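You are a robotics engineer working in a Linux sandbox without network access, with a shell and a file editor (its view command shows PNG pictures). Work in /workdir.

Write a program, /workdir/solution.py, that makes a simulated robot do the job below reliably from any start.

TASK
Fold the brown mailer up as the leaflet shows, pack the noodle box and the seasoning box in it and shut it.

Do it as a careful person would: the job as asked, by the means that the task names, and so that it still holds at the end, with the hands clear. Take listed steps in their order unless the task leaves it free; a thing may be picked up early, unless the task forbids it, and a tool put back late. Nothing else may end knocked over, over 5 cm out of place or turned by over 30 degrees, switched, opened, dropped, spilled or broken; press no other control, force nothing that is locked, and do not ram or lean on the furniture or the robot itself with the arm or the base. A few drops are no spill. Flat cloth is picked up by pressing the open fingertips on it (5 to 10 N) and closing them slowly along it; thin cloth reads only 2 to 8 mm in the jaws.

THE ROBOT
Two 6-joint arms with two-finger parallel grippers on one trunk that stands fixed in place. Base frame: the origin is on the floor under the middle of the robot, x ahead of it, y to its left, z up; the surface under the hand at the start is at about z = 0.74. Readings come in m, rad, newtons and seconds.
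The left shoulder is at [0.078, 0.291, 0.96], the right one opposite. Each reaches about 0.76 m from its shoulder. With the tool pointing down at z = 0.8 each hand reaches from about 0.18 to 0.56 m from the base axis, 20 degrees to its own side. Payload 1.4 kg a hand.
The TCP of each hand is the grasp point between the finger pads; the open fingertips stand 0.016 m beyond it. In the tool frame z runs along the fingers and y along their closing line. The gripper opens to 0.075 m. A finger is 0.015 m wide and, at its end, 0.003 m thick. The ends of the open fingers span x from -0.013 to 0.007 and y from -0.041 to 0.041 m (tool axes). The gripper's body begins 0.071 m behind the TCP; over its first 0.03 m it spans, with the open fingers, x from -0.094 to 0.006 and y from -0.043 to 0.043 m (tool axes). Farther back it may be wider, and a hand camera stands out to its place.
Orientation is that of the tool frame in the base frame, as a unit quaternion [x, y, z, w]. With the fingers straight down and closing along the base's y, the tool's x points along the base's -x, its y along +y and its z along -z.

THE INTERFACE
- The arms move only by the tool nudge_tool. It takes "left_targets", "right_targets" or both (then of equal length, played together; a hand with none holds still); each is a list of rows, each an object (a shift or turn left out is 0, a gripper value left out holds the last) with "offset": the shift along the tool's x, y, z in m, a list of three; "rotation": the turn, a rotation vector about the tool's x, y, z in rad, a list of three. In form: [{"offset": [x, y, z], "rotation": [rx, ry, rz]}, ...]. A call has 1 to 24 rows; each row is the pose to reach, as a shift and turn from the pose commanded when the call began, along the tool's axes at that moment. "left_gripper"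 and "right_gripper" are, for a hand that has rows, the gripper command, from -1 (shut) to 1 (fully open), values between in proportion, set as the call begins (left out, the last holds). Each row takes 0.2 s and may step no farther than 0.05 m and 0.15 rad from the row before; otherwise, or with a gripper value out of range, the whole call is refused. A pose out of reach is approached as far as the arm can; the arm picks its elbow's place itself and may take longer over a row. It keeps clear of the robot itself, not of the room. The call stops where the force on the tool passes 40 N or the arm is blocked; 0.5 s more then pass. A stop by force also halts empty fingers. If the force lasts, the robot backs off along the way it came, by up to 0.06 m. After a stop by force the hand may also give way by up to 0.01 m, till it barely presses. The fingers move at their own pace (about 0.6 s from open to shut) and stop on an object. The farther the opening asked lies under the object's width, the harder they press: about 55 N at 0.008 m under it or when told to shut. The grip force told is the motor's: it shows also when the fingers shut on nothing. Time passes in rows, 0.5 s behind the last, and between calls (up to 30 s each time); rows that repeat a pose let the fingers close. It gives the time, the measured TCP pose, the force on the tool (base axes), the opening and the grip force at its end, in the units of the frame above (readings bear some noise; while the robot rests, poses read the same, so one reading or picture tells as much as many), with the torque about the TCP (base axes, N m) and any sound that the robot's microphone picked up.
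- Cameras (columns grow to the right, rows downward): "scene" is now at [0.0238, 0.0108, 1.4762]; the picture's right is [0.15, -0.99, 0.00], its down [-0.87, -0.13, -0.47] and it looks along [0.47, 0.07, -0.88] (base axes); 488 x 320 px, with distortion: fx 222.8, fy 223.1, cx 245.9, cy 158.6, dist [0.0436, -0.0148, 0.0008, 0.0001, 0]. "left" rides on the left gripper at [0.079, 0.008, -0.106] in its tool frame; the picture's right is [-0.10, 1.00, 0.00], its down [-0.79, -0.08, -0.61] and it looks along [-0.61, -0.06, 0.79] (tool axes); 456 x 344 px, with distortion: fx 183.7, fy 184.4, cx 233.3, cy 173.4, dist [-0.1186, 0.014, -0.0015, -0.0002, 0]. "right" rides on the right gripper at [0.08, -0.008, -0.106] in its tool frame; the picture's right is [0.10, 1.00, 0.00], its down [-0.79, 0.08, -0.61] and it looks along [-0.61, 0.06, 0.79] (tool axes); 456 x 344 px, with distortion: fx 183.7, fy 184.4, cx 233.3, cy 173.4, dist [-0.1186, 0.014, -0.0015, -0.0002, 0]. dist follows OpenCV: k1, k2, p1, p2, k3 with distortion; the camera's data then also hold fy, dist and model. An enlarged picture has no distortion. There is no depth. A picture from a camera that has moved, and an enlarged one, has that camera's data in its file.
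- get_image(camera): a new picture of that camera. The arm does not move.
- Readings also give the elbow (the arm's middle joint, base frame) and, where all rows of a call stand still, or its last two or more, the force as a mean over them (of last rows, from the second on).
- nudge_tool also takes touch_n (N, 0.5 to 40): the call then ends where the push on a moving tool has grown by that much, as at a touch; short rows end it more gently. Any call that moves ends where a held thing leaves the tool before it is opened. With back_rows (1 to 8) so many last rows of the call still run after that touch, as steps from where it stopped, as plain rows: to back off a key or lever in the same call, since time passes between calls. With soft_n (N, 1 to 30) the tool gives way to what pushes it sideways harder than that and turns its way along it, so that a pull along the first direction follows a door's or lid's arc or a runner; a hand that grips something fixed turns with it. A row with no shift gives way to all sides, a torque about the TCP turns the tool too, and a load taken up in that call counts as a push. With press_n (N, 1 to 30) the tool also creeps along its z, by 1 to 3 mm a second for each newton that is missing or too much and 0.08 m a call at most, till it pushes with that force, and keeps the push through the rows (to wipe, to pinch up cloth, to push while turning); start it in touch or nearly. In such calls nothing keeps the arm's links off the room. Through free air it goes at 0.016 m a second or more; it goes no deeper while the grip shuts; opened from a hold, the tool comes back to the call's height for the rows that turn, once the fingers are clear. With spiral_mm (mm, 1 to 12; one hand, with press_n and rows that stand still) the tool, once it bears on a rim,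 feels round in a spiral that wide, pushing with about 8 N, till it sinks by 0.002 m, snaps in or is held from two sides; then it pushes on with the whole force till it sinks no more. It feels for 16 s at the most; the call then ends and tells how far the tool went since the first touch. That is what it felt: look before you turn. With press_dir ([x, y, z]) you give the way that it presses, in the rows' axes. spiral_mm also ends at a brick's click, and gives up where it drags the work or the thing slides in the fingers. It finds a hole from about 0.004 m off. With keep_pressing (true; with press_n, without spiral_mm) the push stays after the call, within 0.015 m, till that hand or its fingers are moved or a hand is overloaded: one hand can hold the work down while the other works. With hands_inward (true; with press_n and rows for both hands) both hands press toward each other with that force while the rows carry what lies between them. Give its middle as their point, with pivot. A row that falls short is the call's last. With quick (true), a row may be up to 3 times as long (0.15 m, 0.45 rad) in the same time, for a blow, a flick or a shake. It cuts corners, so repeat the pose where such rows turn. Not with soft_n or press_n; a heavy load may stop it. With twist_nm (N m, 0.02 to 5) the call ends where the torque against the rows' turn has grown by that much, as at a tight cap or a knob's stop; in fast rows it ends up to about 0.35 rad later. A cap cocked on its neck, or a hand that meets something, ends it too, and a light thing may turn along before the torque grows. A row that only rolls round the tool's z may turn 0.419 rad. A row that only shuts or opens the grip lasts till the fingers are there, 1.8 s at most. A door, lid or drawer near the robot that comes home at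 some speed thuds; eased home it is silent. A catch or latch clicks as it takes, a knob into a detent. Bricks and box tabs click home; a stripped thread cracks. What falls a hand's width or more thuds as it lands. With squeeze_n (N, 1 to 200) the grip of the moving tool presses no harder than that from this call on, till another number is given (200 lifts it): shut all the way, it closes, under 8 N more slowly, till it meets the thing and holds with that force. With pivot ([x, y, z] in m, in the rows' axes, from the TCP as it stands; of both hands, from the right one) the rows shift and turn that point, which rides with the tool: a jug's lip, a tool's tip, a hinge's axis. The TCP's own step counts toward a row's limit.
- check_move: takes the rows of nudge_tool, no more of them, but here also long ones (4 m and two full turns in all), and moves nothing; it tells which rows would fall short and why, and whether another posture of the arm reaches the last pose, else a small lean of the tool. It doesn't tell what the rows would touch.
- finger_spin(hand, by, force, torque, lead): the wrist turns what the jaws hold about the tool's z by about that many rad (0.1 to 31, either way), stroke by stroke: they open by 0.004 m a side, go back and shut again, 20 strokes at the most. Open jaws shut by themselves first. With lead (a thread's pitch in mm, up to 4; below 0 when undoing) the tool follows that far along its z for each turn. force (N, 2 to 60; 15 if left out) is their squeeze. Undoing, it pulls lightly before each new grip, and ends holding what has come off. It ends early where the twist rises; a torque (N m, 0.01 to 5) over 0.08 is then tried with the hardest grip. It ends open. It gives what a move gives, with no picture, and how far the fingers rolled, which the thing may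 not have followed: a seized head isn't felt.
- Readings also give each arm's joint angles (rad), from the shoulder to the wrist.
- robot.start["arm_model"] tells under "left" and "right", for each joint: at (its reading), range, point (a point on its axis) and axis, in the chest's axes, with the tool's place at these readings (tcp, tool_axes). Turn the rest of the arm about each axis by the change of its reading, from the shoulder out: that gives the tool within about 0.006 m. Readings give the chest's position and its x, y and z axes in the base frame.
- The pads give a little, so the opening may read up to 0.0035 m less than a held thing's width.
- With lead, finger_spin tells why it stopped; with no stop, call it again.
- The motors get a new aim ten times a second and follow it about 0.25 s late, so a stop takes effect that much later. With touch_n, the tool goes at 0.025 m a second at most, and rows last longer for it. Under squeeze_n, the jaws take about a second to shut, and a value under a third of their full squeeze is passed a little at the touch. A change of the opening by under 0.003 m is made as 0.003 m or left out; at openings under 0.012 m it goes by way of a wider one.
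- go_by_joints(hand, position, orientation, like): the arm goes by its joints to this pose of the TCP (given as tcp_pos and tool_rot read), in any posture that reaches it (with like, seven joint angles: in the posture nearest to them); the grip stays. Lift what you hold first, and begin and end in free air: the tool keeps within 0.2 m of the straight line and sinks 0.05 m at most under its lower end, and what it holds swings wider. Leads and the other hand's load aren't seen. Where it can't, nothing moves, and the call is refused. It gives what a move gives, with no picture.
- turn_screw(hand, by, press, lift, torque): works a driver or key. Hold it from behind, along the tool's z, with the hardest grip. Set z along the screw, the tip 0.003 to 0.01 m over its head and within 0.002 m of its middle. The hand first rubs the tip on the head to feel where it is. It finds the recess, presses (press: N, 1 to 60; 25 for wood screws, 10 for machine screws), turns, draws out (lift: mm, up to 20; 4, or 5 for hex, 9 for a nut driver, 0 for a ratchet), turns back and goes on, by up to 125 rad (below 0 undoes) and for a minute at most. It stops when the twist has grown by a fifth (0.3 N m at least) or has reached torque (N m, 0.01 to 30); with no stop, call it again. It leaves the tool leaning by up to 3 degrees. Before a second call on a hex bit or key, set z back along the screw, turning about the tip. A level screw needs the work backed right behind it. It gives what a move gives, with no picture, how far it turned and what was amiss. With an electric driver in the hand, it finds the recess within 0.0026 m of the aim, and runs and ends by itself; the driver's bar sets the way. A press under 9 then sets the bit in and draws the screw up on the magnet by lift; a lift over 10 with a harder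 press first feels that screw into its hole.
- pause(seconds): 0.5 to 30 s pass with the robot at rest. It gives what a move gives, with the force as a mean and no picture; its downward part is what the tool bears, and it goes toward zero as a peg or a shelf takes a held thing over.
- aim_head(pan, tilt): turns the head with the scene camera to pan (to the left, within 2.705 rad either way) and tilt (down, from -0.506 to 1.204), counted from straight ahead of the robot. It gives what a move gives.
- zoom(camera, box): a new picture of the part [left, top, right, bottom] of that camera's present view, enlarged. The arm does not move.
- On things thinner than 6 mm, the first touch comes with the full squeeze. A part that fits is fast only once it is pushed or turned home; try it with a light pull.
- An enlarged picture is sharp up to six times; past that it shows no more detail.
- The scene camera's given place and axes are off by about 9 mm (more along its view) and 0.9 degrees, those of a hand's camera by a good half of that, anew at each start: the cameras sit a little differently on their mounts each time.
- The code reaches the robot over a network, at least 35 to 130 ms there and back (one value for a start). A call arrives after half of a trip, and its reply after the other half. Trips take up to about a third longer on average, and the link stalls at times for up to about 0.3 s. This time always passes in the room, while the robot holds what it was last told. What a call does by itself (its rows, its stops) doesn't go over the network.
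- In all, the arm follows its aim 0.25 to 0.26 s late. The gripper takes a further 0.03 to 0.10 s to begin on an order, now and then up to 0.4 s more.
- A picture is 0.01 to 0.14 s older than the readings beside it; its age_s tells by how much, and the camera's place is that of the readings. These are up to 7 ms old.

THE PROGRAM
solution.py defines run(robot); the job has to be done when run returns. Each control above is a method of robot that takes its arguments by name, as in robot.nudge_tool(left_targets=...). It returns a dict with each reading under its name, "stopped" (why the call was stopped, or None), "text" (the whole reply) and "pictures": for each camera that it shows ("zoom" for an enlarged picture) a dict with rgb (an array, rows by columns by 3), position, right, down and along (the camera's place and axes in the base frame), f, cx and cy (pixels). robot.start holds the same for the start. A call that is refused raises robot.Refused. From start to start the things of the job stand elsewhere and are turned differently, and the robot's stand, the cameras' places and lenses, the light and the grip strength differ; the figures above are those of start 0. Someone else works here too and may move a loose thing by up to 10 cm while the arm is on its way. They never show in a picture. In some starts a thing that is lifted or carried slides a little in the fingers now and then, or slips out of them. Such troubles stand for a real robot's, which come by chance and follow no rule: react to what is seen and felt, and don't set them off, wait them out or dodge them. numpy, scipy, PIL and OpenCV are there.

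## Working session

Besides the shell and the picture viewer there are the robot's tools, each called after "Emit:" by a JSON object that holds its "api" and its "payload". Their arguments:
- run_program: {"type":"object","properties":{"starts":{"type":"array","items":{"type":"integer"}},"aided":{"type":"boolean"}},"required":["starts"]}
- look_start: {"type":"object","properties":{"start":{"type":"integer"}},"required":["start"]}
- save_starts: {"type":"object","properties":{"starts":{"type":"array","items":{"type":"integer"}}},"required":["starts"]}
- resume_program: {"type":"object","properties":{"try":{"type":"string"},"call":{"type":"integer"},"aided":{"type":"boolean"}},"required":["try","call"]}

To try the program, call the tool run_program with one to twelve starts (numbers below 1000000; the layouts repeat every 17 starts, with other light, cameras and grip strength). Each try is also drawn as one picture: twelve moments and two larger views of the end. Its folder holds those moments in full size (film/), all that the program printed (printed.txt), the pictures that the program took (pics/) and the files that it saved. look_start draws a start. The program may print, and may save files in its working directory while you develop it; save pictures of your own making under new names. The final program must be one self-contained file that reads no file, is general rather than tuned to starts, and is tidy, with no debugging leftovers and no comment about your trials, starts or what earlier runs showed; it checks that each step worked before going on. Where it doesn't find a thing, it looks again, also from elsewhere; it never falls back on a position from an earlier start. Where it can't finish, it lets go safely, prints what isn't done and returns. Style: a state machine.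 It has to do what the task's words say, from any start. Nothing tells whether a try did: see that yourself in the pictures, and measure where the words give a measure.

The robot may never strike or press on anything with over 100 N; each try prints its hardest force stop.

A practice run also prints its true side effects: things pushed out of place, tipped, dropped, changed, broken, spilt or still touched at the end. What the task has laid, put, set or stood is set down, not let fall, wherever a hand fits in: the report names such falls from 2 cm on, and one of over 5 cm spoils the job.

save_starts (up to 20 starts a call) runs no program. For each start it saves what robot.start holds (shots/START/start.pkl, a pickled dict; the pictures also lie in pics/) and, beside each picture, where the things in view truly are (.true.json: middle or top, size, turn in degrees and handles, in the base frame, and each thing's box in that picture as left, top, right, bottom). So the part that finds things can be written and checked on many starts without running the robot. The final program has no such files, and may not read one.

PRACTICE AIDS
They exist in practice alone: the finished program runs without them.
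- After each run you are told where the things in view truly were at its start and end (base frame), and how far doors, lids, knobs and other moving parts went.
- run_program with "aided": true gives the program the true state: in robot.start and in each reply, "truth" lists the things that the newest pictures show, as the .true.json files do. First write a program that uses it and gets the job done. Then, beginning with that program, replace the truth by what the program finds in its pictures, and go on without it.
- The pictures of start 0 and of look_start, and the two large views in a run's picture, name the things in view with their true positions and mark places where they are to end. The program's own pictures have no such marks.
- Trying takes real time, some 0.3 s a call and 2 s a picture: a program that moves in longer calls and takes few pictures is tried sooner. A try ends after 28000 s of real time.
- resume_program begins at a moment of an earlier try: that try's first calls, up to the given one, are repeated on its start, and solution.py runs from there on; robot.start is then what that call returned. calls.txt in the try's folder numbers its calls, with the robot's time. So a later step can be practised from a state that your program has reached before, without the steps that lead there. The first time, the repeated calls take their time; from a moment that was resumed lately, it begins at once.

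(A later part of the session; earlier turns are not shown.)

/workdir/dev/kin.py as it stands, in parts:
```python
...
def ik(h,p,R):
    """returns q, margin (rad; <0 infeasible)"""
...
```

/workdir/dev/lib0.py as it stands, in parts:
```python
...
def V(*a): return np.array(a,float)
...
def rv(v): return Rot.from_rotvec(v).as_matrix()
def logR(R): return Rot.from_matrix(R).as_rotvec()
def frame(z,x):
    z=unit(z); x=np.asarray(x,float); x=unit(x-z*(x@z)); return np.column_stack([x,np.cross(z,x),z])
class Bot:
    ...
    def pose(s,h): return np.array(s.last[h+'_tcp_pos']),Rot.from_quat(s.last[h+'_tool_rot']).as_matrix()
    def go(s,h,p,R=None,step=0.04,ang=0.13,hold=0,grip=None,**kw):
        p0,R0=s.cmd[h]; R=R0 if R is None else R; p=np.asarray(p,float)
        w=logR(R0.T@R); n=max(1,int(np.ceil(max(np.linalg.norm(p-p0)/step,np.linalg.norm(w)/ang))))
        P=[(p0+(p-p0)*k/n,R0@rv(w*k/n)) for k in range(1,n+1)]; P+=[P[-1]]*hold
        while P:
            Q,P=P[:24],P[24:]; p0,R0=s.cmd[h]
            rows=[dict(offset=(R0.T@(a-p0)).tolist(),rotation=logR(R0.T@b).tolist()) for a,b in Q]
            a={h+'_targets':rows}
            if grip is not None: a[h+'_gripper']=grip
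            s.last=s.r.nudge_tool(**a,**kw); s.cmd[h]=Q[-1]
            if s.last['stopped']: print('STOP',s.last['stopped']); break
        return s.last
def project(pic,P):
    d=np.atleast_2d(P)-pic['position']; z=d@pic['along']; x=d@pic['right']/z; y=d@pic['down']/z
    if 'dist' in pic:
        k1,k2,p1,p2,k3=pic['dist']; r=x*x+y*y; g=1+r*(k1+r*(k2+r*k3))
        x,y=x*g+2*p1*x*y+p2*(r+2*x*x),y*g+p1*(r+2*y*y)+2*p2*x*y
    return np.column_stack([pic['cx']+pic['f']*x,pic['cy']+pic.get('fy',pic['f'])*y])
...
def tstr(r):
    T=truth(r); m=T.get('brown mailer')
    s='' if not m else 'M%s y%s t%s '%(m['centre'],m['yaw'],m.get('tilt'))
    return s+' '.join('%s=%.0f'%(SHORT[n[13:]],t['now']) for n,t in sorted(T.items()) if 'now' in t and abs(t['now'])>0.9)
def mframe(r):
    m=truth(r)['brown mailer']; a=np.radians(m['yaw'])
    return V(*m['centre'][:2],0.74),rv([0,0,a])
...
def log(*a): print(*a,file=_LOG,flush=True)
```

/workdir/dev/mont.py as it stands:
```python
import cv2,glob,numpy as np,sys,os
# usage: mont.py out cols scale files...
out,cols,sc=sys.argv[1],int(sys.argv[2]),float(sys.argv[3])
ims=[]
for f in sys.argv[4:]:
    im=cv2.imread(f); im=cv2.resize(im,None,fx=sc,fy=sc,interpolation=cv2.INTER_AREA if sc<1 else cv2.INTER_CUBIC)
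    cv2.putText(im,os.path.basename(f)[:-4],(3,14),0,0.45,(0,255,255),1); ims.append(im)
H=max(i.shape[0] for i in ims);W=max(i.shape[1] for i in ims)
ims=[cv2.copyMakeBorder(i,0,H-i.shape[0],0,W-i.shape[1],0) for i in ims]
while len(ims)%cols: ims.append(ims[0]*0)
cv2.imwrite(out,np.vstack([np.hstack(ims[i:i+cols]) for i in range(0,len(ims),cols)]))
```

```bash
cd /workdir; d=$(ls -d runs/* | tail -1); cat $d/log.txt; python3 dev/mont.py /tmp/m1.png 2 1 $d/pics/*zoom.png
```

```text
l [-30.  -0.  40.] [-34.3  -1.2  41.7] F [ 0. -0.  2.]  y-78.0 t0  
l [-30.  -0.  10.] [-34.4  -2.6  11.9] F [ 1. -0.  1.]  y-78.0 t0  
l [-30.  -0.  -6.] [-32.3  -3.    0.4] F [-6.  1. 13.]  y-78.0 t0  
r [240.  -0.  40.] [242.   -4.7  44.9] F [ 0. -1.  1.]  y-78.0 t0  
r [240.  -0.  12.] [241.4  -2.7  15.7] F [-1. -1.  2.]  y-78.0 t0  
r [240.  -0.   5.] [240.2   0.1   7.6] F [0. 0. 2.]  y-78.0 t0  
r [240.  -0.   5.] [240.2   0.6  -0.7] F [-0.  0.  4.]  y-78.0 t0  
r [212.   0.   5.] [229.6  -1.2  -1.1] F [ 7. -4.  5.]  y-78.0 t0  
r [212.   0.   8.] [229.5  -0.9  -0.8] F [ 7. -3.  1.]  y-78.0 t0  
r [212.   0.  11.] [229.3  -0.6   0.7] F [ 7.  1. -3.]  y-78.0 t0  
r [212.   0.  14.] [229.4  -0.7   3. ] F [ 6.  2. -3.]  y-78.0 t0 Ro=1 
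r [212.   0.  17.] [229.3  -0.4   5.6] F [ 6.  1. -4.]  y-78.0 t0 Ro=2 Rt=1 
r [212.   0.  25.] [228.8  -0.7  12.9] F [ 4.  1. -3.]  y-78.0 t0 Ri=3 Ro=3 Rt=3 
r [207.  -0.  35.] [226.3  -0.4  23.4] F [ 7.  1. -2.]  y-78.0 t0 Ri=7 Ro=3 Rt=8 
r [240.  -0.  40.] [242.5   1.4  30.4] F [-1.  3. -1.]  y-78.0 t0  
r [240.  -0.  12.] [240.3  -3.2   5.9] F [-0. -0.  0.]  y-78.0 t0  
r [240.  -0.   5.] [240.1  -0.9   1.3] F [ 0. -1. 10.]  y-78.0 t0  
r [240.  -0.   5.] [240.   -0.8   1.5] F [-0. -2.  8.]  y-78.0 t0  
r [212.   0.   5.] [227.7  -1.5   1. ] F [ 8. -0. 10.]  y-78.0 t0  
r [212.   0.   8.] [227.8  -1.2   1.3] F [ 7. -3.  5.]  y-78.0 t0  
r [212.   0.  11.] [227.7  -1.    1.7] F [7. 3. 0.]  y-78.0 t0  
r [212.   0.  14.] [227.9  -0.6   3.3] F [ 7.  1. -2.]  y-78.0 t0  
r [212.   0.  17.] [228.   -0.6   5.7] F [ 7.  1. -2.]  y-78.0 t0  
r [212.   0.  25.] [227.3  -0.6  14.6] F [ 6.  0. -2.]  y-78.0 t0 Ri=3 Ro=2 Rt=4 
r [207.  -0.  35.] [213.3  -0.9  26.6] F [-1.  1. -2.]  y-78.0 t0  
r [240.  -0.  40.] [241.9   0.6  33.3] F [-3. -5.  1.]  y-78.0 t0  
r [240.  -0.  12.] [240.2  -5.    9.8] F [-2. -4.  4.]  y-78.0 t0  
r [240.  -0.   5.] [239.3  -4.5   8.9] F [ 2. -2.  9.]  y-78.0 t0  
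r [240.  -0.   5.] [239.2  -4.7   9.4] F [ 3. -0.  6.]  y-78.0 t0  
r [212.   0.   5.] [225.5  -4.1   9.2] F [16.  3.  9.]  y-78.0 t0  
r [212.   0.   8.] [225.5  -4.2   9.5] F [14. -0.  6.]  y-78.0 t0  
r [212.   0.  11.] [225.6  -4.3   9.8] F [13.  1.  3.]  y-78.0 t0  
r [212.   0.  14.] [225.9  -4.7  10.4] F [11.  3. -1.]  y-78.0 t0  
r [212.   0.  17.] [226.1  -4.7  11.7] F [10.  3. -3.]  y-78.0 t0  
r [212.   0.  25.] [225.3  -4.5  20.5] F [ 8.  2. -2.]  y-78.0 t0 Ri=4 Rt=4 
r [207.  -0.  35.] [222.6  -4.6  30.2] F [10.  2. -1.]  y-78.0 t0 Ri=9 Rt=9 
94.10216426849365
```

View /tmp/m1.png

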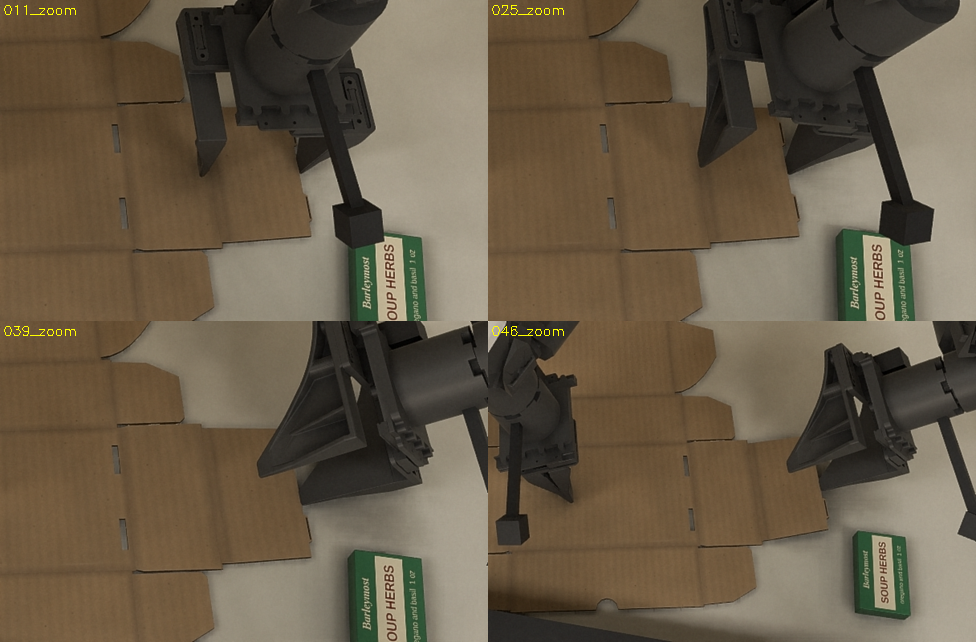

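```bash
cd /workdir; cat > dev/e3.py <<'E'
def run(robot):
    t0=time.time()
    b=Bot(robot); c,M=mframe(robot.start)
    W=lambda x,y,z: c+M@V(x,y,z)/1000
    off={'left':V(0,0,0.016),'right':V(0,0,0.016)}
    def here(h): p,Q=b.pose(h); return M.T@(p+Q@off[h]-c)*1000
    def tip(h,P,R,**k):
        r=b.go(h,P-R@off[h],R,**k)
        log(h[0],(M.T@(P-c)*1000).round(0),here(h).round(1),'F',(M.T@r[h+'_contact_force']).round(0),tstr(r),r['stopped'] or '')
        return r
    def zoom(P,w=50):
        u,v=project(sc,P)[0]; robot.zoom(camera='scene',box=[int(u-w),int(v-w*.66),int(u+w),int(v+w*.66)])
    sc=robot.start['pictures']['scene']
    RL=frame(M@V(0.5,0,-1),M@V(0,-1,0))
    tip('left',W(-60,30,40),RL,grip=-1)
    for z in (10,-6): tip('left',W(-60,30,z),RL)
    RR=frame(M@V(-0.1,0.4,-1),M@V(-1,0,0))
    off['right']=V(0,-0.0375*np.sign(RR[:,1]@M[:,1]),0.016)
    log(ik('right',W(50,-130,0)-RR@off['right'],RR))
    arc=lambda r,a: W(50,-59-r*np.cos(np.radians(a)),1.5+r*np.sin(np.radians(a)))
    tip('right',W(50,-135,60),RR,grip=1)
    tip('right',W(50,-135,-8),RR)
    tip('right',W(50,-113,-8),RR)
    for a in (10,25,40): tip('right',arc(50,a),RR)
    zoom(W(30,-80,0),70)
    for a in (60,90,110,130,150,170):
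        for k in range(a-30,a+1,15): b.go('right',arc(47,k)-RR@off['right'],RR)
        tip('right',arc(47,a),RR)
        for k in range(a,max(a-80,0),-20): b.go('right',arc(47,k)-RR@off['right'],RR)
        log('   released',a,tstr(b.last))
        if a in(90,150): log('   10 s',tstr(robot.pause(seconds=10)))
    zoom(W(30,-80,0),70)
    log(time.time()-t0)
E
cat dev/lib0.py dev/kin.py dev/e3.py > solution.py
```

```text
(no output)
```

Emit:
{"api": "run_program", "payload": {"starts": [10], "aided": true}}

```text
start 10: the program ran to its end; ended at 68 s after 60 calls; force stops 0; side effects: kit box is still touched; picture: runs/009_start10/film.png
truly, at the start (base frame, m): brown mailer middle [0.329, 0.057, 0.741], turned -78.0 degrees; noodle box middle [0.385, 0.446, 0.751], turned 109.0 degrees; brown mailer inside top [0.333, 0.058, 0.743], turned -78.0 degrees; seasoning box middle [0.288, -0.23, 0.749], turned 1.0 degrees; brown mailer right outer wall middle [0.355, -0.07, 0.741], turned to -0.0 degrees (shut 90.0, open 0.0); brown mailer right wall top middle [0.362, -0.104, 0.741], turned to 0.0 degrees (shut 90.0, open 0.0); brown mailer left back ear middle [0.392, 0.194, 0.741], turned to 0.0 degrees (shut 90.0, open 0.0); brown mailer right front ear middle [0.266, -0.079, 0.741], turned to -0.0 degrees (shut 90.0, open 0.0); brown mailer left wall top middle [0.296, 0.219, 0.741], turned to 0.0 degrees (shut 90.0, open 0.0); brown mailer left outer wall middle [0.303, 0.185, 0.741], turned to -0.0 degrees (shut 90.0, open 0.0); brown mailer left inner wall middle [0.289, 0.252, 0.741], turned to 0.0 degrees (shut 90.0, open 0.0); brown mailer right inner wall middle [0.369, -0.138, 0.741], turned to 0.0 degrees (shut 90.0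, open 0.0); brown mailer right back ear middle [0.441, -0.044, 0.741], turned to 0.0 degrees (shut 90.0, open 0.0); brown mailer left lid wing middle [0.484, 0.201, 0.741], turned to 0.0 degrees (shut 90.0, open 0.0); brown mailer front wall middle [0.241, 0.039, 0.741], turned to 0.0 degrees (shut 90.0, open 0.0); brown mailer left front ear middle [0.218, 0.158, 0.741], turned to -0.0 degrees (shut 90.0, open 0.0)
truly, at the end (base frame, m): brown mailer middle [0.33, 0.053, 0.741], turned -78.0 degrees; noodle box middle [0.385, 0.446, 0.751], turned 109.0 degrees; brown mailer inside top [0.334, 0.053, 0.743], turned -78.0 degrees; seasoning box middle [0.288, -0.23, 0.749], turned 1.0 degrees; brown mailer left outer wall middle [0.304, 0.18, 0.741], turned to 0.0 degrees (shut 90.0, open 0.0); brown mailer left back ear middle [0.393, 0.189, 0.742], turned to 0.0 degrees (shut 90.0, open 0.0); brown mailer back wall middle [0.419, 0.071, 0.741], turned to 0.0 degrees (shut 90.0, open 0.0); brown mailer left wall top middle [0.297, 0.214, 0.742], turned to -0.0 degrees (shut 90.0, open 0.0); brown mailer left front ear middle [0.218, 0.154, 0.742], turned to 0.0 degrees (shut 90.0, open 0.0); brown mailer left inner wall middle [0.29, 0.248, 0.742], turned to -0.0 degrees (shut 90.0, open 0.0); brown mailer front wall middle [0.241, 0.035, 0.742], turned to 0.0 degrees (shut 90.0, open 0.0); brown mailer right outer wall middle [0.356, -0.075, 0.742], turned to -0.0 degrees (shut 90.0, open 0.0); brown mailer right front ear middle [0.267, -0.084, 0.742], turned to -0.0 degrees (shut 90.0, open 0.0); brown mailer left lid wing middle [0.484, 0.197, 0.742], turned to 0.0 degrees (shut 90.0, open 0.0); brown mailer right back ear middle [0.441, -0.048, 0.742],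 turned to 0.0 degrees (shut 90.0, open 0.0); brown mailer right wall top middle [0.363, -0.109, 0.742], turned to -0.0 degrees (shut 90.0, open 0.0)
truly, parts that move: brown mailer right outer wall turns from 90 (shut) to 0 (open) degrees: -0 at the start, -0 to -0 on the way, -0 at the end; brown mailer right wall top turns from 90 (shut) to 0 (open) degrees: 0 at the start, 0 to 0 on the way, -0 at the end; brown mailer left back ear turns from 90 (shut) to 0 (open) degrees: 0 at the start, 0 to 0 on the way, 0 at the end; brown mailer right front ear turns from 90 (shut) to 0 (open) degrees: -0 at the start, -0 to -0 on the way, -0 at the end; brown mailer left wall top turns from 90 (shut) to 0 (open) degrees: 0 at the start, 0 to 0 on the way, -0 at the end; brown mailer left outer wall turns from 90 (shut) to 0 (open) degrees: -0 at the start, -0 to -0 on the way, 0 at the end; brown mailer left inner wall turns from 90 (shut) to 0 (open) degrees: 0 at the start, 0 to 0 on the way, -0 at the end; brown mailer right inner wall turns from 90 (shut) to 0 (open) degrees: 0 at the start, 0 to 0 on the way, 0 at the end
```

```bash
cd /workdir; d=$(ls -d runs/* | tail -1); cat $d/log.txt; python3 dev/mont.py /tmp/m1.png 2 1 $d/pics/*zoom.png
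```

```text
l [-60.  30.  40.] [-69.7  22.   40.1] F [-0. -0.  1.] M[0.329, 0.057, 0.741] y-78.0 t0  
l [-60.  30.  10.] [-64.1  26.7  11.6] F [ 1. -0.  1.] M[0.329, 0.057, 0.741] y-78.0 t0  
l [-60.  30.  -6.] [-61.6  27.1  -0.6] F [-2. -1.  5.] M[0.329, 0.056, 0.741] y-78.0 t0  
(array([ 1.0125,  0.3365,  2.5395, -0.0708,  1.7741,  2.3214]), np.float64(-0.26239576431331546))
r [  50. -135.   60.] [  68.6 -129.1   78.4] F [-0.  1.  1.] M[0.329, 0.054, 0.741] y-78.0 t0  
r [  50. -135.   -8.] [  76.8 -134.7    6.6] F [0. 1. 1.] M[0.33, 0.054, 0.741] y-78.0 t0  
r [  50. -113.   -8.] [  66.1 -102.7    8.9] F [ 1. -2.  1.] M[0.33, 0.054, 0.741] y-78.0 t0  
r [  50. -108.   10.] [ 62.5 -96.3  25.8] F [-1.  0. -2.] M[0.33, 0.054, 0.741] y-78.0 t0  
r [  50. -104.   23.] [ 62.6 -92.6  38.5] F [-0. -1. -3.] M[0.33, 0.054, 0.741] y-78.0 t0  
r [ 50. -97.  34.] [ 61.  -86.4  48.7] F [-1. -1. -2.] M[0.33, 0.054, 0.741] y-78.0 t0  
r [ 50. -83.  42.] [ 59.7 -73.   57.6] F [ 2. -3.  1.] M[0.33, 0.054, 0.741] y-78.0 t0  
   released 60 M[0.33, 0.054, 0.741] y-78.0 t0 
r [ 50. -59.  48.] [ 53.8 -49.1  63. ] F [ 2. -4.  1.] M[0.33, 0.054, 0.741] y-78.0 t0  
   released 90 M[0.33, 0.054, 0.741] y-78.0 t0 
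   10 s M[0.33, 0.054, 0.741] y-78.0 t0 
r [ 50. -43.  46.] [ 52.3 -33.2  60. ] F [ 3. -4.  0.] M[0.33, 0.053, 0.741] y-78.0 t0  
   released 110 M[0.33, 0.053, 0.741] y-78.0 t0 
r [ 50. -29.  38.] [ 53.7 -23.   53.3] F [ 2. -3.  1.] M[0.33, 0.053, 0.741] y-78.0 t0  
   released 130 M[0.33, 0.053, 0.741] y-78.0 t0 
r [ 50. -18.  25.] [ 50.8 -13.1  39. ] F [ 1. -3.  2.] M[0.33, 0.053, 0.741] y-78.0 t0  
   released 150 M[0.33, 0.053, 0.741] y-78.0 t0 
   10 s M[0.33, 0.053, 0.741] y-78.0 t0 
r [ 50. -13.  10.] [50.4 -7.7 23.4] F [ 2. -3.  2.] M[0.33, 0.053, 0.741] y-78.0 t0  
   released 170 M[0.33, 0.053, 0.741] y-78.0 t0 
122.01346945762634
```

View /tmp/m1.png

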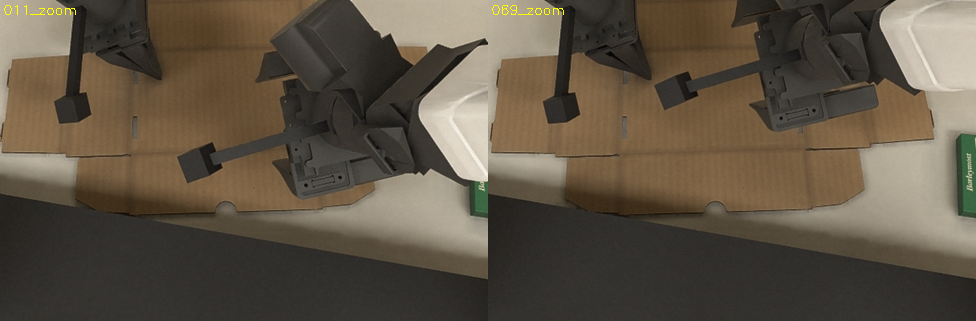

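```bash
cd /workdir; cat > dev/mock.py <<'E'
# dry run: ideal robot, checks reach only.  usage: mock.py start
import sys,pickle,json,glob,numpy as np,os
os.chdir('/tmp'); G={}; exec(open('/workdir/solution.py').read(),G)
from scipy.spatial.transform import Rotation as Rot
class Mock:
    Refused=Exception
    def __init__(s,i):
        s.start=pickle.load(open(f'/workdir/shots/{i}/start.pkl','rb'));T={}
        for f in glob.glob(f'/workdir/shots/{i}/pics/*.true.json'):
            for t in json.load(open(f))['things']: T[t['name']]=t
        s.start['truth']=list(T.values()); s.st=dict(s.start); s.t=0;s.n=0
    def nudge_tool(s,**k):
        s.n+=1
        for h in('left','right'):
            rows=k.get(h+'_targets')
            if not rows: continue
            p=np.array(s.st[h+'_tcp_pos']);R=Rot.from_quat(s.st[h+'_tool_rot']).as_matrix();w=9
            for r in rows:
                q=p+R@np.array(r.get('offset',[0,0,0]));Q=R@Rot.from_rotvec(r.get('rotation',[0,0,0])).as_matrix()
                j,m=G['ik'](h,q,Q)
                if m<w: w=m;jw=j
            if w<0.03: print('call',s.n,h,'margin %.2f'%w,jw.round(2),q.round(3))
            s.st[h+'_tcp_pos']=q;s.st[h+'_tool_rot']=Rot.from_matrix(Q).as_quat();n=len(rows)
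        s.t+=0.2*n+0.6
        return dict(s.st)
    def __getattr__(s,n): return lambda **k: dict(s.st,pictures=dict(s.start['pictures'],zoom=s.start['pictures']['scene']))
m=Mock(int(sys.argv[1])); G['run'](m); print('calls',m.n,'time %.0f'%m.t)
E
cat > dev/ex.py <<'E'
class Ex:
    def __init__(s,robot):
        s.r=robot; s.b=Bot(robot); s.t0=time.time(); s.c,s.M=mframe(robot.start)
        s.off={'left':V(0,0,0.016),'right':V(0,0,0.016)}; s.sc=None
    def W(s,P): return s.c+s.M@np.asarray(P,float)/1000
    def R(s,z,x): return frame(s.M@V(*z),s.M@V(*x))
    def here(s,h): p,Q=s.b.pose(h); return s.M.T@(p+Q@s.off[h]-s.c)*1000
    def aim(s,h): p,Q=s.b.cmd[h]; return s.M.T@(p+Q@s.off[h]-s.c)*1000
    def say(s,h):
        r=s.b.last; log(h[0],s.aim(h).round(0),s.here(h).round(1),'F',(s.M.T@r[h+'_contact_force']).round(0),tstr(r),r['stopped'] or '')
    def tip(s,h,P,R=None,quiet=False,**k):
        R=s.b.cmd[h][1] if R is None else R
        r=s.b.go(h,s.W(P)-R@s.off[h],R,**k)
        if not quiet: s.say(h)
        return r
    def path(s,h,Ps,Rs=None,quiet=False,**k):
        Rs=Rs or [s.b.cmd[h][1]]*len(Ps)
        r=s.b.path(h,[(s.W(P)-R@s.off[h],R) for P,R in zip(Ps,Rs)],**k)
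        if not quiet: s.say(h)
        return r
    def press(s,h,P,n,**k):
        R=s.b.cmd[h][1]; P=V(*P); P[2]=s.aim(h)[2]
        s.tip(h,P,quiet=True,press_n=n,press_dir=(R.T@V(0,0,-1)).tolist(),**k)
        s.b.cmd[h][0][2]=s.b.pose(h)[0][2]-0.0015-0.0004*n; s.say(h)
    def zoom(s,P,w=50):
        if s.sc is None: s.sc=s.r.start['pictures'].get('scene') or s.r.get_image(camera='scene')['pictures']['scene']
        u,v=project(s.sc,s.W(P))[0]; return s.r.zoom(camera='scene',box=[int(u-w),int(v-w*.66),int(u+w),int(v+w*.66)])
E
python3 - <<'E'
s=open('/workdir/dev/lib0.py').read()
a=s.index("    def go(s,h,p"); b=s.index("def project")
s=s[:a]+'''    def go(s,h,p,R=None,**kw): return s.path(h,[(np.asarray(p,float),s.cmd[h][1] if R is None else R)],**kw)
    def path(s,h,way,step=0.04,ang=0.13,hold=0,grip=None,**kw):
        p0,R0=s.cmd[h]; P=[]
        for p,R in way:
            w=logR(R0.T@R); n=max(1,int(np.ceil(max(np.linalg.norm(p-p0)/step,np.linalg.norm(w)/ang))))
            P+=[(p0+(p-p0)*k/n,R0@rv(w*k/n)) for k in range(1,n+1)]; p0,R0=p,R
        P+=[P[-1]]*hold
        while P:
            Q,P=P[:24],P[24:]; p0,R0=s.cmd[h]
            rows=[dict(offset=(R0.T@(a-p0)).tolist(),rotation=logR(R0.T@b).tolist()) for a,b in Q]
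            a={h+'_targets':rows}
            if grip is not None: a[h+'_gripper']=grip
            s.last=s.r.nudge_tool(**a,**kw); s.cmd[h]=(Q[-1][0].copy(),Q[-1][1])
            if s.last['stopped']: s.cmd[h]=s.pose(h); break
        return s.last
'''+s[b:]
open('/workdir/dev/lib0.py','w').write(s)
E
cat > dev/e3.py <<'E'
def run(robot):
    e=Ex(robot)
    e.tip('left',(-70,30,40),e.R((0.7,0,-1),(0,-1,0)),grip=-1)
    e.tip('left',(-70,30,6)); e.press('left',(-70,30,0),15,hold=6)
    RR=e.R((-0.1,0.25,-1),(1,0,0))
    e.off['right']=V(0,-0.0375*np.sign(RR[:,1]@e.M[:,1]),0.016)
    arc=lambda r,a: (70,-59-r*np.cos(np.radians(a)),1.5+r*np.sin(np.radians(a)))
    e.tip('right',(70,-133,60),RR,grip=1)
    e.tip('right',(70,-133,10))
    e.tip('right',(70,-133,-2))
    e.tip('right',(70,-106,-2),step=0.003)
    for a in (10,25,40): e.tip('right',arc(47,a),step=0.005)
    e.zoom((30,-80,0),70)
    for a in (60,90,110,130,150,170):
        e.path('right',[arc(47,k) for k in range(a-30,a+1,15)])
        e.path('right',[arc(47,k) for k in range(a,max(a-80,0),-20)])
        if a in(90,): log('   10 s',tstr(robot.pause(seconds=10)))
    e.zoom((30,-80,0),70)
    log(time.time()-e.t0)
E
cat > dev/mk.sh <<'E'
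cd /workdir; cat dev/lib0.py dev/kin.py dev/ex.py dev/$1.py > solution.py; [ -n "$2" ] && python3 dev/mock.py $2
E
sh dev/mk.sh e3 10
```

```text
calls 22 time 31
```

Emit:
{"api": "run_program", "payload": {"starts": [10], "aided": true}}

```text
start 10: the program ran to its end; ended at 41 s after 25 calls; force stops 0; side effects: kit box is still touched; picture: runs/010_start10/film.png
truly, at the start (base frame, m): brown mailer middle [0.329, 0.057, 0.741], turned -78.0 degrees; noodle box middle [0.385, 0.446, 0.751], turned 109.0 degrees; brown mailer inside top [0.333, 0.058, 0.743], turned -78.0 degrees; seasoning box middle [0.288, -0.23, 0.749], turned 1.0 degrees; brown mailer right outer wall middle [0.355, -0.07, 0.741], turned to -0.0 degrees (shut 90.0, open 0.0); brown mailer right wall top middle [0.362, -0.104, 0.741], turned to 0.0 degrees (shut 90.0, open 0.0); brown mailer left back ear middle [0.392, 0.194, 0.741], turned to 0.0 degrees (shut 90.0, open 0.0); brown mailer right front ear middle [0.266, -0.079, 0.741], turned to -0.0 degrees (shut 90.0, open 0.0); brown mailer left wall top middle [0.296, 0.219, 0.741], turned to 0.0 degrees (shut 90.0, open 0.0); brown mailer left outer wall middle [0.303, 0.185, 0.741], turned to -0.0 degrees (shut 90.0, open 0.0); brown mailer left inner wall middle [0.289, 0.252, 0.741], turned to 0.0 degrees (shut 90.0, open 0.0); brown mailer right inner wall middle [0.369, -0.138, 0.741], turned to 0.0 degrees (shut 90.0, open 0.0); brown mailer right back ear middle [0.441, -0.044, 0.741], turned to 0.0 degrees (shut 90.0, open 0.0); brown mailer left lid wing middle [0.484, 0.201, 0.741], turned to 0.0 degrees (shut 90.0, open 0.0); brown mailer front wall middle [0.241, 0.039, 0.741],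 turned to 0.0 degrees (shut 90.0, open 0.0); brown mailer left front ear middle [0.218, 0.158, 0.741], turned to -0.0 degrees (shut 90.0, open 0.0)
truly, at the end (base frame, m): brown mailer middle [0.331, 0.046, 0.741], turned -79.0 degrees; noodle box middle [0.385, 0.446, 0.751], turned 109.0 degrees; brown mailer inside top [0.334, 0.047, 0.743], turned -79.0 degrees; seasoning box middle [0.288, -0.23, 0.749], turned 1.0 degrees; brown mailer left outer wall middle [0.305, 0.174, 0.741], turned to 0.0 degrees (shut 90.0, open 0.0); brown mailer left back ear middle [0.394, 0.183, 0.742], turned to 0.0 degrees (shut 90.0, open 0.0); brown mailer left wall top middle [0.298, 0.208, 0.742], turned to -0.0 degrees (shut 90.0, open 0.0); brown mailer back wall middle [0.419, 0.064, 0.741], turned to 0.0 degrees (shut 90.0, open 0.0); brown mailer left inner wall middle [0.291, 0.241, 0.742], turned to -0.0 degrees (shut 90.0, open 0.0); brown mailer left front ear middle [0.219, 0.147, 0.742], turned to 0.0 degrees (shut 90.0, open 0.0); brown mailer front wall middle [0.242, 0.028, 0.742], turned to 0.1 degrees (shut 90.0, open 0.0); brown mailer left lid wing middle [0.485, 0.19, 0.742], turned to 0.0 degrees (shut 90.0, open 0.0); brown mailer right outer wall middle [0.356, -0.081, 0.742], turned to 0.1 degrees (shut 90.0, open 0.0); brown mailer right front ear middle [0.267, -0.09, 0.742], turned to -0.0 degrees (shut 90.0, open 0.0); brown mailer lid middle [0.506, 0.082, 0.742], turned to -0.0 degrees (shut 90.0, open 0.0); brown mailer right wall top middle [0.363, -0.115, 0.742], turned to -0.0 degrees (shut 90.0, open 0.0)
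truly, parts that move: brown mailer right outer wall turns from 90 (shut) to 0 (open) degrees: -0 at the start, -0 to 0.1 on the way, 0.1 at the end; brown mailer right wall top turns from 90 (shut) to 0 (open) degrees: 0 at the start, 0 to 0 on the way, -0 at the end; brown mailer left back ear turns from 90 (shut) to 0 (open) degrees: 0 at the start, 0 to 0 on the way, 0 at the end; brown mailer right front ear turns from 90 (shut) to 0 (open) degrees: -0 at the start, -0 to -0 on the way, -0 at the end; brown mailer left wall top turns from 90 (shut) to 0 (open) degrees: 0 at the start, 0 to 0 on the way, -0 at the end; brown mailer left outer wall turns from 90 (shut) to 0 (open) degrees: -0 at the start, -0 to -0 on the way, 0 at the end; brown mailer left inner wall turns from 90 (shut) to 0 (open) degrees: 0 at the start, 0 to 0 on the way, -0 at the end; brown mailer right inner wall turns from 90 (shut) to 0 (open) degrees: 0 at the start, 0 to 0 on the way, 0 at the end
```

```bash
cd /workdir; d=$(ls -d runs/* | tail -1); cat $d/log.txt; python3 dev/mont.py /tmp/m1.png 2 1 $d/pics/*zoom.png
```

```text
l [-70.  30.  40.] [-79.1  21.1  37.9] F [ 1. -0.  1.] M[0.329, 0.057, 0.741] y-78.0 t0  
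l [-70.  30.   6.] [-74.   25.5   7. ] F [ 1. -0.  1.] M[0.329, 0.057, 0.741] y-78.0 t0  
l [-70.  30. -11.] [-63.2  26.2  -2.9] F [-7.  1. 15.] M[0.33, 0.048, 0.741] y-78.0 t0  
r [  70. -133.   60.] [  71.2 -138.1   60.4] F [-2.  1.  0.] M[0.33, 0.047, 0.741] y-78.0 t0  
r [  70. -133.   10.] [  69.6 -134.9   59.6] F [-0.  1.  2.] M[0.33, 0.047, 0.741] y-78.0 t0  
r [  70. -133.   -2.] [  69.5 -134.9   59.6] F [-0.  0.  2.] M[0.33, 0.047, 0.741] y-78.0 t0  
r [  70. -106.   -2.] [  69.6 -106.3   59.5] F [ 3. -3.  0.] M[0.33, 0.047, 0.741] y-78.0 t0  
r [  70. -105.   10.] [  69.1 -105.4   68.4] F [-1. -1. -3.] M[0.33, 0.047, 0.741] y-78.0 t0  
r [  70. -102.   21.] [  69.6 -102.1   80.3] F [-0. -1. -3.] M[0.33, 0.047, 0.741] y-78.0 t0  
r [ 70. -95.  32.] [ 69.9 -95.3  89.8] F [-1. -0. -2.] M[0.33, 0.047, 0.741] y-79.0 t0  
r [ 70. -82.  42.] [ 69.3 -82.3 102.8] F [ 2. -3. -1.] M[0.33, 0.047, 0.741] y-79.0 t0  
r [  70. -103.   18.] [  73.2 -104.6   79.8] F [ 1. -0.  2.] M[0.33, 0.047, 0.741] y-79.0 t0  
r [ 70. -59.  48.] [ 68.9 -57.1 108.6] F [ 3. -3. -0.] M[0.33, 0.047, 0.741] y-79.0 t0  
r [  70. -100.   25.] [  72.3 -104.1   85.1] F [-3.  4. -1.] M[0.33, 0.047, 0.741] y-79.0 t0  
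   10 s M[0.33, 0.047, 0.741] y-79.0 t0 
r [ 70. -43.  46.] [ 69.  -42.5 106.7] F [ 3. -4. -0.] M[0.33, 0.047, 0.741] y-79.0 t0  
r [ 70. -89.  38.] [ 73.  -91.4  96.6] F [-4.  3. -0.] M[0.33, 0.047, 0.741] y-79.0 t0  
r [ 70. -29.  38.] [ 70.5 -27.   98.9] F [ 3. -4. -0.] M[0.33, 0.046, 0.741] y-79.0 t0  
r [ 70. -75.  46.] [ 70.7 -76.7 104.8] F [-3.  4.  0.] M[0.331, 0.046, 0.741] y-79.0 t0  
r [ 70. -18.  25.] [ 72.2 -21.9  87.2] F [ 3. -4. -0.] M[0.331, 0.046, 0.741] y-79.0 t0  
r [ 70. -59.  48.] [ 67.8 -58.5 108.4] F [-1.  4. -1.] M[0.331, 0.046, 0.741] y-79.0 t0  
r [ 70. -13.  10.] [ 71.7 -16.1  72.4] F [ 1. -2.  2.] M[0.331, 0.046, 0.741] y-79.0 t0  
r [ 70. -43.  46.] [ 66.7 -41.1 105.9] F [-3.  4.  0.] M[0.331, 0.046, 0.741] y-79.0 t0  
69.82925510406494
```

View /tmp/m1.png

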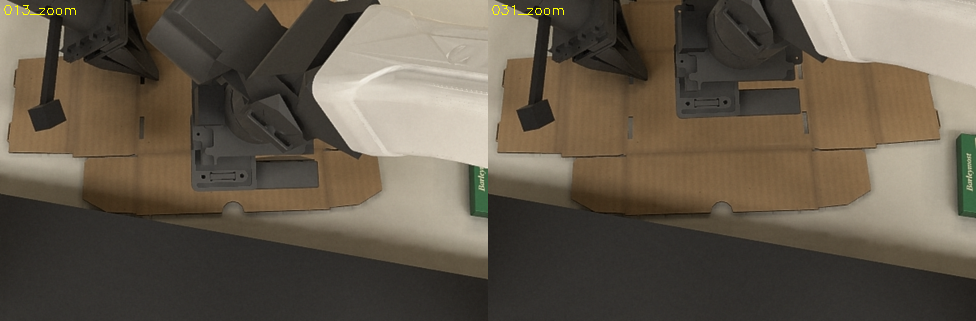

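```bash
cd /workdir; python3 - <<'E'
s=open('/workdir/dev/lib0.py').read()
s=s.replace("            if s.last['stopped']: s.cmd[h]=s.pose(h); break\n","""            x=extra(s.last)
            if x: log('   !!',x)
            if s.last['stopped']: s.cmd[h]=s.pose(h); break
            if 'short' in x: raise RuntimeError(x)
""")
s+='''def extra(r):
    return ' | '.join(l for l in r['text'].split('\\n') if l and not l.startswith(('time_s','left_','right_','chest','head pan')) and 'joints allow' not in l)
'''
open('/workdir/dev/lib0.py','w').write(s)
s=open('/workdir/dev/e3.py').read()
s=s.replace("e.tip('left',(-70,30,40),e.R((0.7,0,-1),(0,-1,0)),grip=-1)","e.tip('left',(-80,30,40),e.R((0.7,0,-1),(-1,0,0)),grip=-1)").replace("(-70,30,","(-80,30,").replace("(-0.1,0.25,-1)","(-0.35,0.25,-1)")
open('/workdir/dev/e3.py','w').write(s)
E
sh dev/mk.sh e3 10; cat > dev/last.sh <<'E'
cd /workdir; d=$(ls -d runs/* | tail -1); echo $d; cat $d/log.txt; grep -A8 Traceback $d/printed.txt | tail -3; python3 dev/mont.py /tmp/m1.png ${1:-2} ${2:-1} $d/pics/*zoom.png 2>/dev/null
E
```

```text
calls 22 time 33
```

Emit:
{"api": "run_program", "payload": {"starts": [10], "aided": true}}

```text
start 10: the program crashed; ended at 10 s after 5 calls; force stops 1, the hardest at 43 N; side effects: none; picture: runs/011_start10/film.png
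truly, at the start (base frame, m): brown mailer middle [0.329, 0.057, 0.741], turned -78.0 degrees; noodle box middle [0.385, 0.446, 0.751], turned 109.0 degrees; brown mailer inside top [0.333, 0.058, 0.743], turned -78.0 degrees; seasoning box middle [0.288, -0.23, 0.749], turned 1.0 degrees; brown mailer right outer wall middle [0.355, -0.07, 0.741], turned to -0.0 degrees (shut 90.0, open 0.0); brown mailer right wall top middle [0.362, -0.104, 0.741], turned to 0.0 degrees (shut 90.0, open 0.0); brown mailer left back ear middle [0.392, 0.194, 0.741], turned to 0.0 degrees (shut 90.0, open 0.0); brown mailer right front ear middle [0.266, -0.079, 0.741], turned to -0.0 degrees (shut 90.0, open 0.0); brown mailer left wall top middle [0.296, 0.219, 0.741], turned to 0.0 degrees (shut 90.0, open 0.0); brown mailer left outer wall middle [0.303, 0.185, 0.741], turned to -0.0 degrees (shut 90.0, open 0.0); brown mailer left inner wall middle [0.289, 0.252, 0.741], turned to 0.0 degrees (shut 90.0, open 0.0); brown mailer right inner wall middle [0.369, -0.138, 0.741], turned to 0.0 degrees (shut 90.0, open 0.0); brown mailer right back ear middle [0.441, -0.044, 0.741], turned to 0.0 degrees (shut 90.0, open 0.0); brown mailer left lid wing middle [0.484, 0.201, 0.741], turned to 0.0 degrees (shut 90.0, open 0.0); brown mailer front wall middle [0.241, 0.039, 0.741], turned to 0.0 degrees (shut 90.0, open 0.0); brown mailer left front ear middle [0.218, 0.158, 0.741], turned to -0.0 degrees (shut 90.0, open 0.0)
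truly, at the end (base frame, m): brown mailer middle [0.33, 0.056, 0.741], turned -78.0 degrees; noodle box middle [0.385, 0.446, 0.751], turned 109.0 degrees; brown mailer inside top [0.334, 0.056, 0.743], turned -78.0 degrees; seasoning box middle [0.288, -0.23, 0.749], turned 1.0 degrees; brown mailer left outer wall middle [0.304, 0.183, 0.742], turned to 0.0 degrees (shut 90.0, open 0.0); brown mailer left back ear middle [0.393, 0.192, 0.742], turned to 0.0 degrees (shut 90.0, open 0.0); brown mailer left wall top middle [0.297, 0.217, 0.742], turned to -0.0 degrees (shut 90.0, open 0.0); brown mailer right front ear middle [0.267, -0.081, 0.742], turned to -0.0 degrees (shut 90.0, open 0.0); brown mailer front wall middle [0.241, 0.037, 0.742], turned to 0.0 degrees (shut 90.0, open 0.0); brown mailer left inner wall middle [0.29, 0.251, 0.742], turned to -0.0 degrees (shut 90.0, open 0.0); brown mailer left front ear middle [0.218, 0.156, 0.742], turned to 0.0 degrees (shut 90.0, open 0.0); brown mailer back wall middle [0.419, 0.074, 0.741], turned to 0.0 degrees (shut 90.0, open 0.0); brown mailer right outer wall middle [0.356, -0.072, 0.742], turned to 0.0 degrees (shut 90.0, open 0.0); brown mailer left lid wing middle [0.484, 0.2, 0.742], turned to 0.0 degrees (shut 90.0, open 0.0); brown mailer right wall top middle [0.363, -0.106, 0.742], turned to -0.0 degrees (shut 90.0, open 0.0); brown mailer right inner wall middle [0.37, -0.139, 0.742], turned to -0.0 degrees (shut 90.0, open 0.0)
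truly, parts that move: brown mailer right outer wall turns from 90 (shut) to 0 (open) degrees: -0 at the start, -0 to -0 on the way, 0 at the end; brown mailer right wall top turns from 90 (shut) to 0 (open) degrees: 0 at the start, 0 to 0 on the way, -0 at the end; brown mailer left back ear turns from 90 (shut) to 0 (open) degrees: 0 at the start, 0 to 0 on the way, 0 at the end; brown mailer right front ear turns from 90 (shut) to 0 (open) degrees: -0 at the start, -0 to -0 on the way, -0 at the end; brown mailer left wall top turns from 90 (shut) to 0 (open) degrees: 0 at the start, 0 to 0 on the way, -0 at the end; brown mailer left outer wall turns from 90 (shut) to 0 (open) degrees: -0 at the start, -0 to -0 on the way, 0 at the end; brown mailer left inner wall turns from 90 (shut) to 0 (open) degrees: 0 at the start, 0 to 0 on the way, -0 at the end; brown mailer right inner wall turns from 90 (shut) to 0 (open) degrees: 0 at the start, 0 to 0 on the way, -0 at the end
Traceback (most recent call last):
  File "solution.py", line 115, in run
    e.tip('right',(70,-133,10))
    ~~~~~^^^^^^^^^^^^^^^^^^^^^^
  File "solution.py", line 92, in tip
    r=s.b.go(h,s.W(P)-R@s.off[h],R,**k)
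  File "solution.py", line 15, in go
    def go(s,h,p,R=None,**kw): return s.path(h,[(np.asarray(p,float),s.cmd[h][1] if R is None else R)],**kw)
                                      ~~~~~~^^^^^^^^^^^^^^^^^^^^^^^^^^^^^^^^^^^^^^^^^^^^^^^^^^^^^^^^^^^^^^^^
  File "solution.py", line 31, in path
    if 'short' in x: raise RuntimeError(x)
                     ^^^^^^^^^^^^^^^^^^^^^
RuntimeError: right hand out of reach, approached as far as the arm can: row 1 (row 1: the arm would meet the robot's body; short by 0.009 m and 0.0 rad) | stops so far: 1, the hardest at 43 N
```

```bash
sh /workdir/dev/last.sh
```

```text
runs/011_start10
l [-80.  30.  40.] [-85.1  28.   39.3] F [ 0. -1.  2.] M[0.329, 0.057, 0.741] y-78.0 t0  
l [-80.  30.   6.] [-86.7  24.3   5.3] F [ 1. -0.  1.] M[0.329, 0.057, 0.741] y-78.0 t0  
   !! stops so far: 1, the hardest at 43 N | stopped in row 4 (left hand): the force on the tool passed its limit at 43 N (the readings are from after the stop); the commanded pose is now the measured one
l [-81.  28.  -5.] [-81.4  28.1   2.6] F [-2.  2.  3.] M[0.33, 0.056, 0.741] y-78.0 t0  stopped in row 4 (left hand): the force on the tool passed its limit at 43 N (the readings are from after the stop); the commanded pose is now the measured one
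   !! stops so far: 1, the hardest at 43 N
r [  70. -133.   60.] [  74.3 -138.1   58.9] F [-3.  3. -1.] M[0.33, 0.056, 0.741] y-78.0 t0  
   !! right hand out of reach, approached as far as the arm can: row 1 (row 1: the arm would meet the robot's body; short by 0.009 m and 0.0 rad) | stops so far: 1, the hardest at 43 N
    e.tip('right',(70,-133,10))
    ~~~~~^^^^^^^^^^^^^^^^^^^^^^
  File "solution.py", line 92, in tip
```

```bash
cd /workdir; sed -i "s/and 'joints allow' not in l)/and 'joints allow' not in l and 'stops so far' not in l)/" dev/lib0.py; cat > dev/e3.py <<'E'
def run(robot):
    e=Ex(robot)
    e.tip('left',(-30,0,40),e.R((0.3,0,-1),(0,-1,0)),grip=-1,quiet=True)
    e.tip('left',(-30,0,10),quiet=True);e.tip('left',(-30,0,-6))
    RR=e.R((-0.3,0,-1),(0,-1,0))
    e.off['right']=V(0,0.0375*np.sign(RR[:,1]@e.M[:,0]),0.016)
    e.tip('right',(240,0,40),RR,grip=1,quiet=True)
    e.tip('right',(240,0,5),quiet=True)
    e.press('right',(240,0,0),3,hold=6)
    e.press('right',(212,0,0),3,step=0.0013)
    arc=lambda r,a,x=165: (x+r*np.cos(np.radians(a)),0,1.5+r*np.sin(np.radians(a)))
    for a in (20,40): e.tip('right',arc(48,a),step=0.004)
    e.tip('right',arc(80,30),step=0.01)
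    e.zoom((150,0,0),70)
    e.tip('right',arc(80,3),e.R((-1.5,0,-1),(0,-1,0)))
    e.tip('right',arc(45,9))
    for a in (45,80): e.tip('right',arc(45,a))
    e.tip('right',arc(60,20))
    log('   10 s',tstr(robot.pause(seconds=10)))
    e.tip('right',(170,0,50),e.R((-0.5,0,-1),(0,-1,0)))
    for P in ((140,0,60),(110,0,60),(80,0,60),(110,0,60),(150,0,60),(190,0,60)): e.tip('right',P)
    e.zoom((150,0,0),70)
    log(time.time()-e.t0)
E
sh dev/mk.sh e3 10
```

```text
calls 22 time 29
```

Emit:
{"api": "run_program", "payload": {"starts": [10], "aided": true}}

```text
start 10: the program ran to its end; ended at 40 s after 25 calls; force stops 1, the hardest at 40 N; side effects: kit box is still touched; picture: runs/012_start10/film.png
truly, at the start (base frame, m): brown mailer middle [0.329, 0.057, 0.741], turned -78.0 degrees; noodle box middle [0.385, 0.446, 0.751], turned 109.0 degrees; brown mailer inside top [0.333, 0.058, 0.743], turned -78.0 degrees; seasoning box middle [0.288, -0.23, 0.749], turned 1.0 degrees; brown mailer right outer wall middle [0.355, -0.07, 0.741], turned to -0.0 degrees (shut 90.0, open 0.0); brown mailer right wall top middle [0.362, -0.104, 0.741], turned to 0.0 degrees (shut 90.0, open 0.0); brown mailer left back ear middle [0.392, 0.194, 0.741], turned to 0.0 degrees (shut 90.0, open 0.0); brown mailer right front ear middle [0.266, -0.079, 0.741], turned to -0.0 degrees (shut 90.0, open 0.0); brown mailer left wall top middle [0.296, 0.219, 0.741], turned to 0.0 degrees (shut 90.0, open 0.0); brown mailer left outer wall middle [0.303, 0.185, 0.741], turned to -0.0 degrees (shut 90.0, open 0.0); brown mailer left inner wall middle [0.289, 0.252, 0.741], turned to 0.0 degrees (shut 90.0, open 0.0); brown mailer right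 inner wall middle [0.369, -0.138, 0.741], turned to 0.0 degrees (shut 90.0, open 0.0); brown mailer right back ear middle [0.441, -0.044, 0.741], turned to 0.0 degrees (shut 90.0, open 0.0); brown mailer left lid wing middle [0.484, 0.201, 0.741], turned to 0.0 degrees (shut 90.0, open 0.0); brown mailer front wall middle [0.241, 0.039, 0.741], turned to 0.0 degrees (shut 90.0, open 0.0); brown mailer left front ear middle [0.218, 0.158, 0.741], turned to -0.0 degrees (shut 90.0, open 0.0)
truly, at the end (base frame, m): brown mailer middle [0.329, 0.057, 0.741], turned -79.0 degrees; noodle box middle [0.385, 0.446, 0.751], turned 109.0 degrees; brown mailer inside top [0.333, 0.058, 0.743], turned -79.0 degrees; seasoning box middle [0.288, -0.23, 0.749], turned 1.0 degrees; brown mailer right wall top middle [0.362, -0.104, 0.742], turned to -0.2 degrees (shut 90.0, open 0.0); brown mailer right outer wall middle [0.355, -0.07, 0.742], turned to 0.1 degrees (shut 90.0, open 0.0); brown mailer left outer wall middle [0.303, 0.185, 0.742], turned to 0.1 degrees (shut 90.0, open 0.0); brown mailer right inner wall middle [0.369, -0.138, 0.742], turned to -0.1 degrees (shut 90.0, open 0.0); brown mailer front wall middle [0.24, 0.039, 0.742], turned to 0.3 degrees (shut 90.0, open 0.0); brown mailer back wall middle [0.418, 0.075, 0.741], turned to 0.0 degrees (shut 90.0, open 0.0); brown mailer left front ear middle [0.217, 0.158, 0.742], turned to 0.0 degrees (shut 90.0, open 0.0); brown mailer left back ear middle [0.392, 0.194, 0.742], turned to 0.1 degrees (shut 90.0, open 0.0); brown mailer left wall top middle [0.296, 0.219, 0.742], turned to -0.0 degrees (shut 90.0, open 0.0); brown mailer right back ear middle [0.44, -0.044, 0.742], turned to 0.0 degrees (shut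 90.0, open 0.0); brown mailer right front ear middle [0.266, -0.079, 0.742], turned to 0.0 degrees (shut 90.0, open 0.0); brown mailer left inner wall middle [0.289, 0.252, 0.742], turned to -0.0 degrees (shut 90.0, open 0.0)
truly, parts that move: brown mailer right outer wall turns from 90 (shut) to 0 (open) degrees: -0 at the start, -0 to 3.3 on the way, 0.1 at the end; brown mailer right wall top turns from 90 (shut) to 0 (open) degrees: 0 at the start, -0.3 to 4.5 on the way, -0.2 at the end; brown mailer left back ear turns from 90 (shut) to 0 (open) degrees: 0 at the start, 0 to 0.1 on the way, 0.1 at the end; brown mailer right front ear turns from 90 (shut) to 0 (open) degrees: -0 at the start, -0 to -0 on the way, 0 at the end; brown mailer left wall top turns from 90 (shut) to 0 (open) degrees: 0 at the start, 0 to 0 on the way, -0 at the end; brown mailer left outer wall turns from 90 (shut) to 0 (open) degrees: -0 at the start, -0 to 0.1 on the way, 0.1 at the end; brown mailer left inner wall turns from 90 (shut) to 0 (open) degrees: 0 at the start, 0 to 0 on the way, -0 at the end; brown mailer right inner wall turns from 90 (shut) to 0 (open) degrees: 0 at the start, -0.2 to 4.2 on the way, -0.1 at the end
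```

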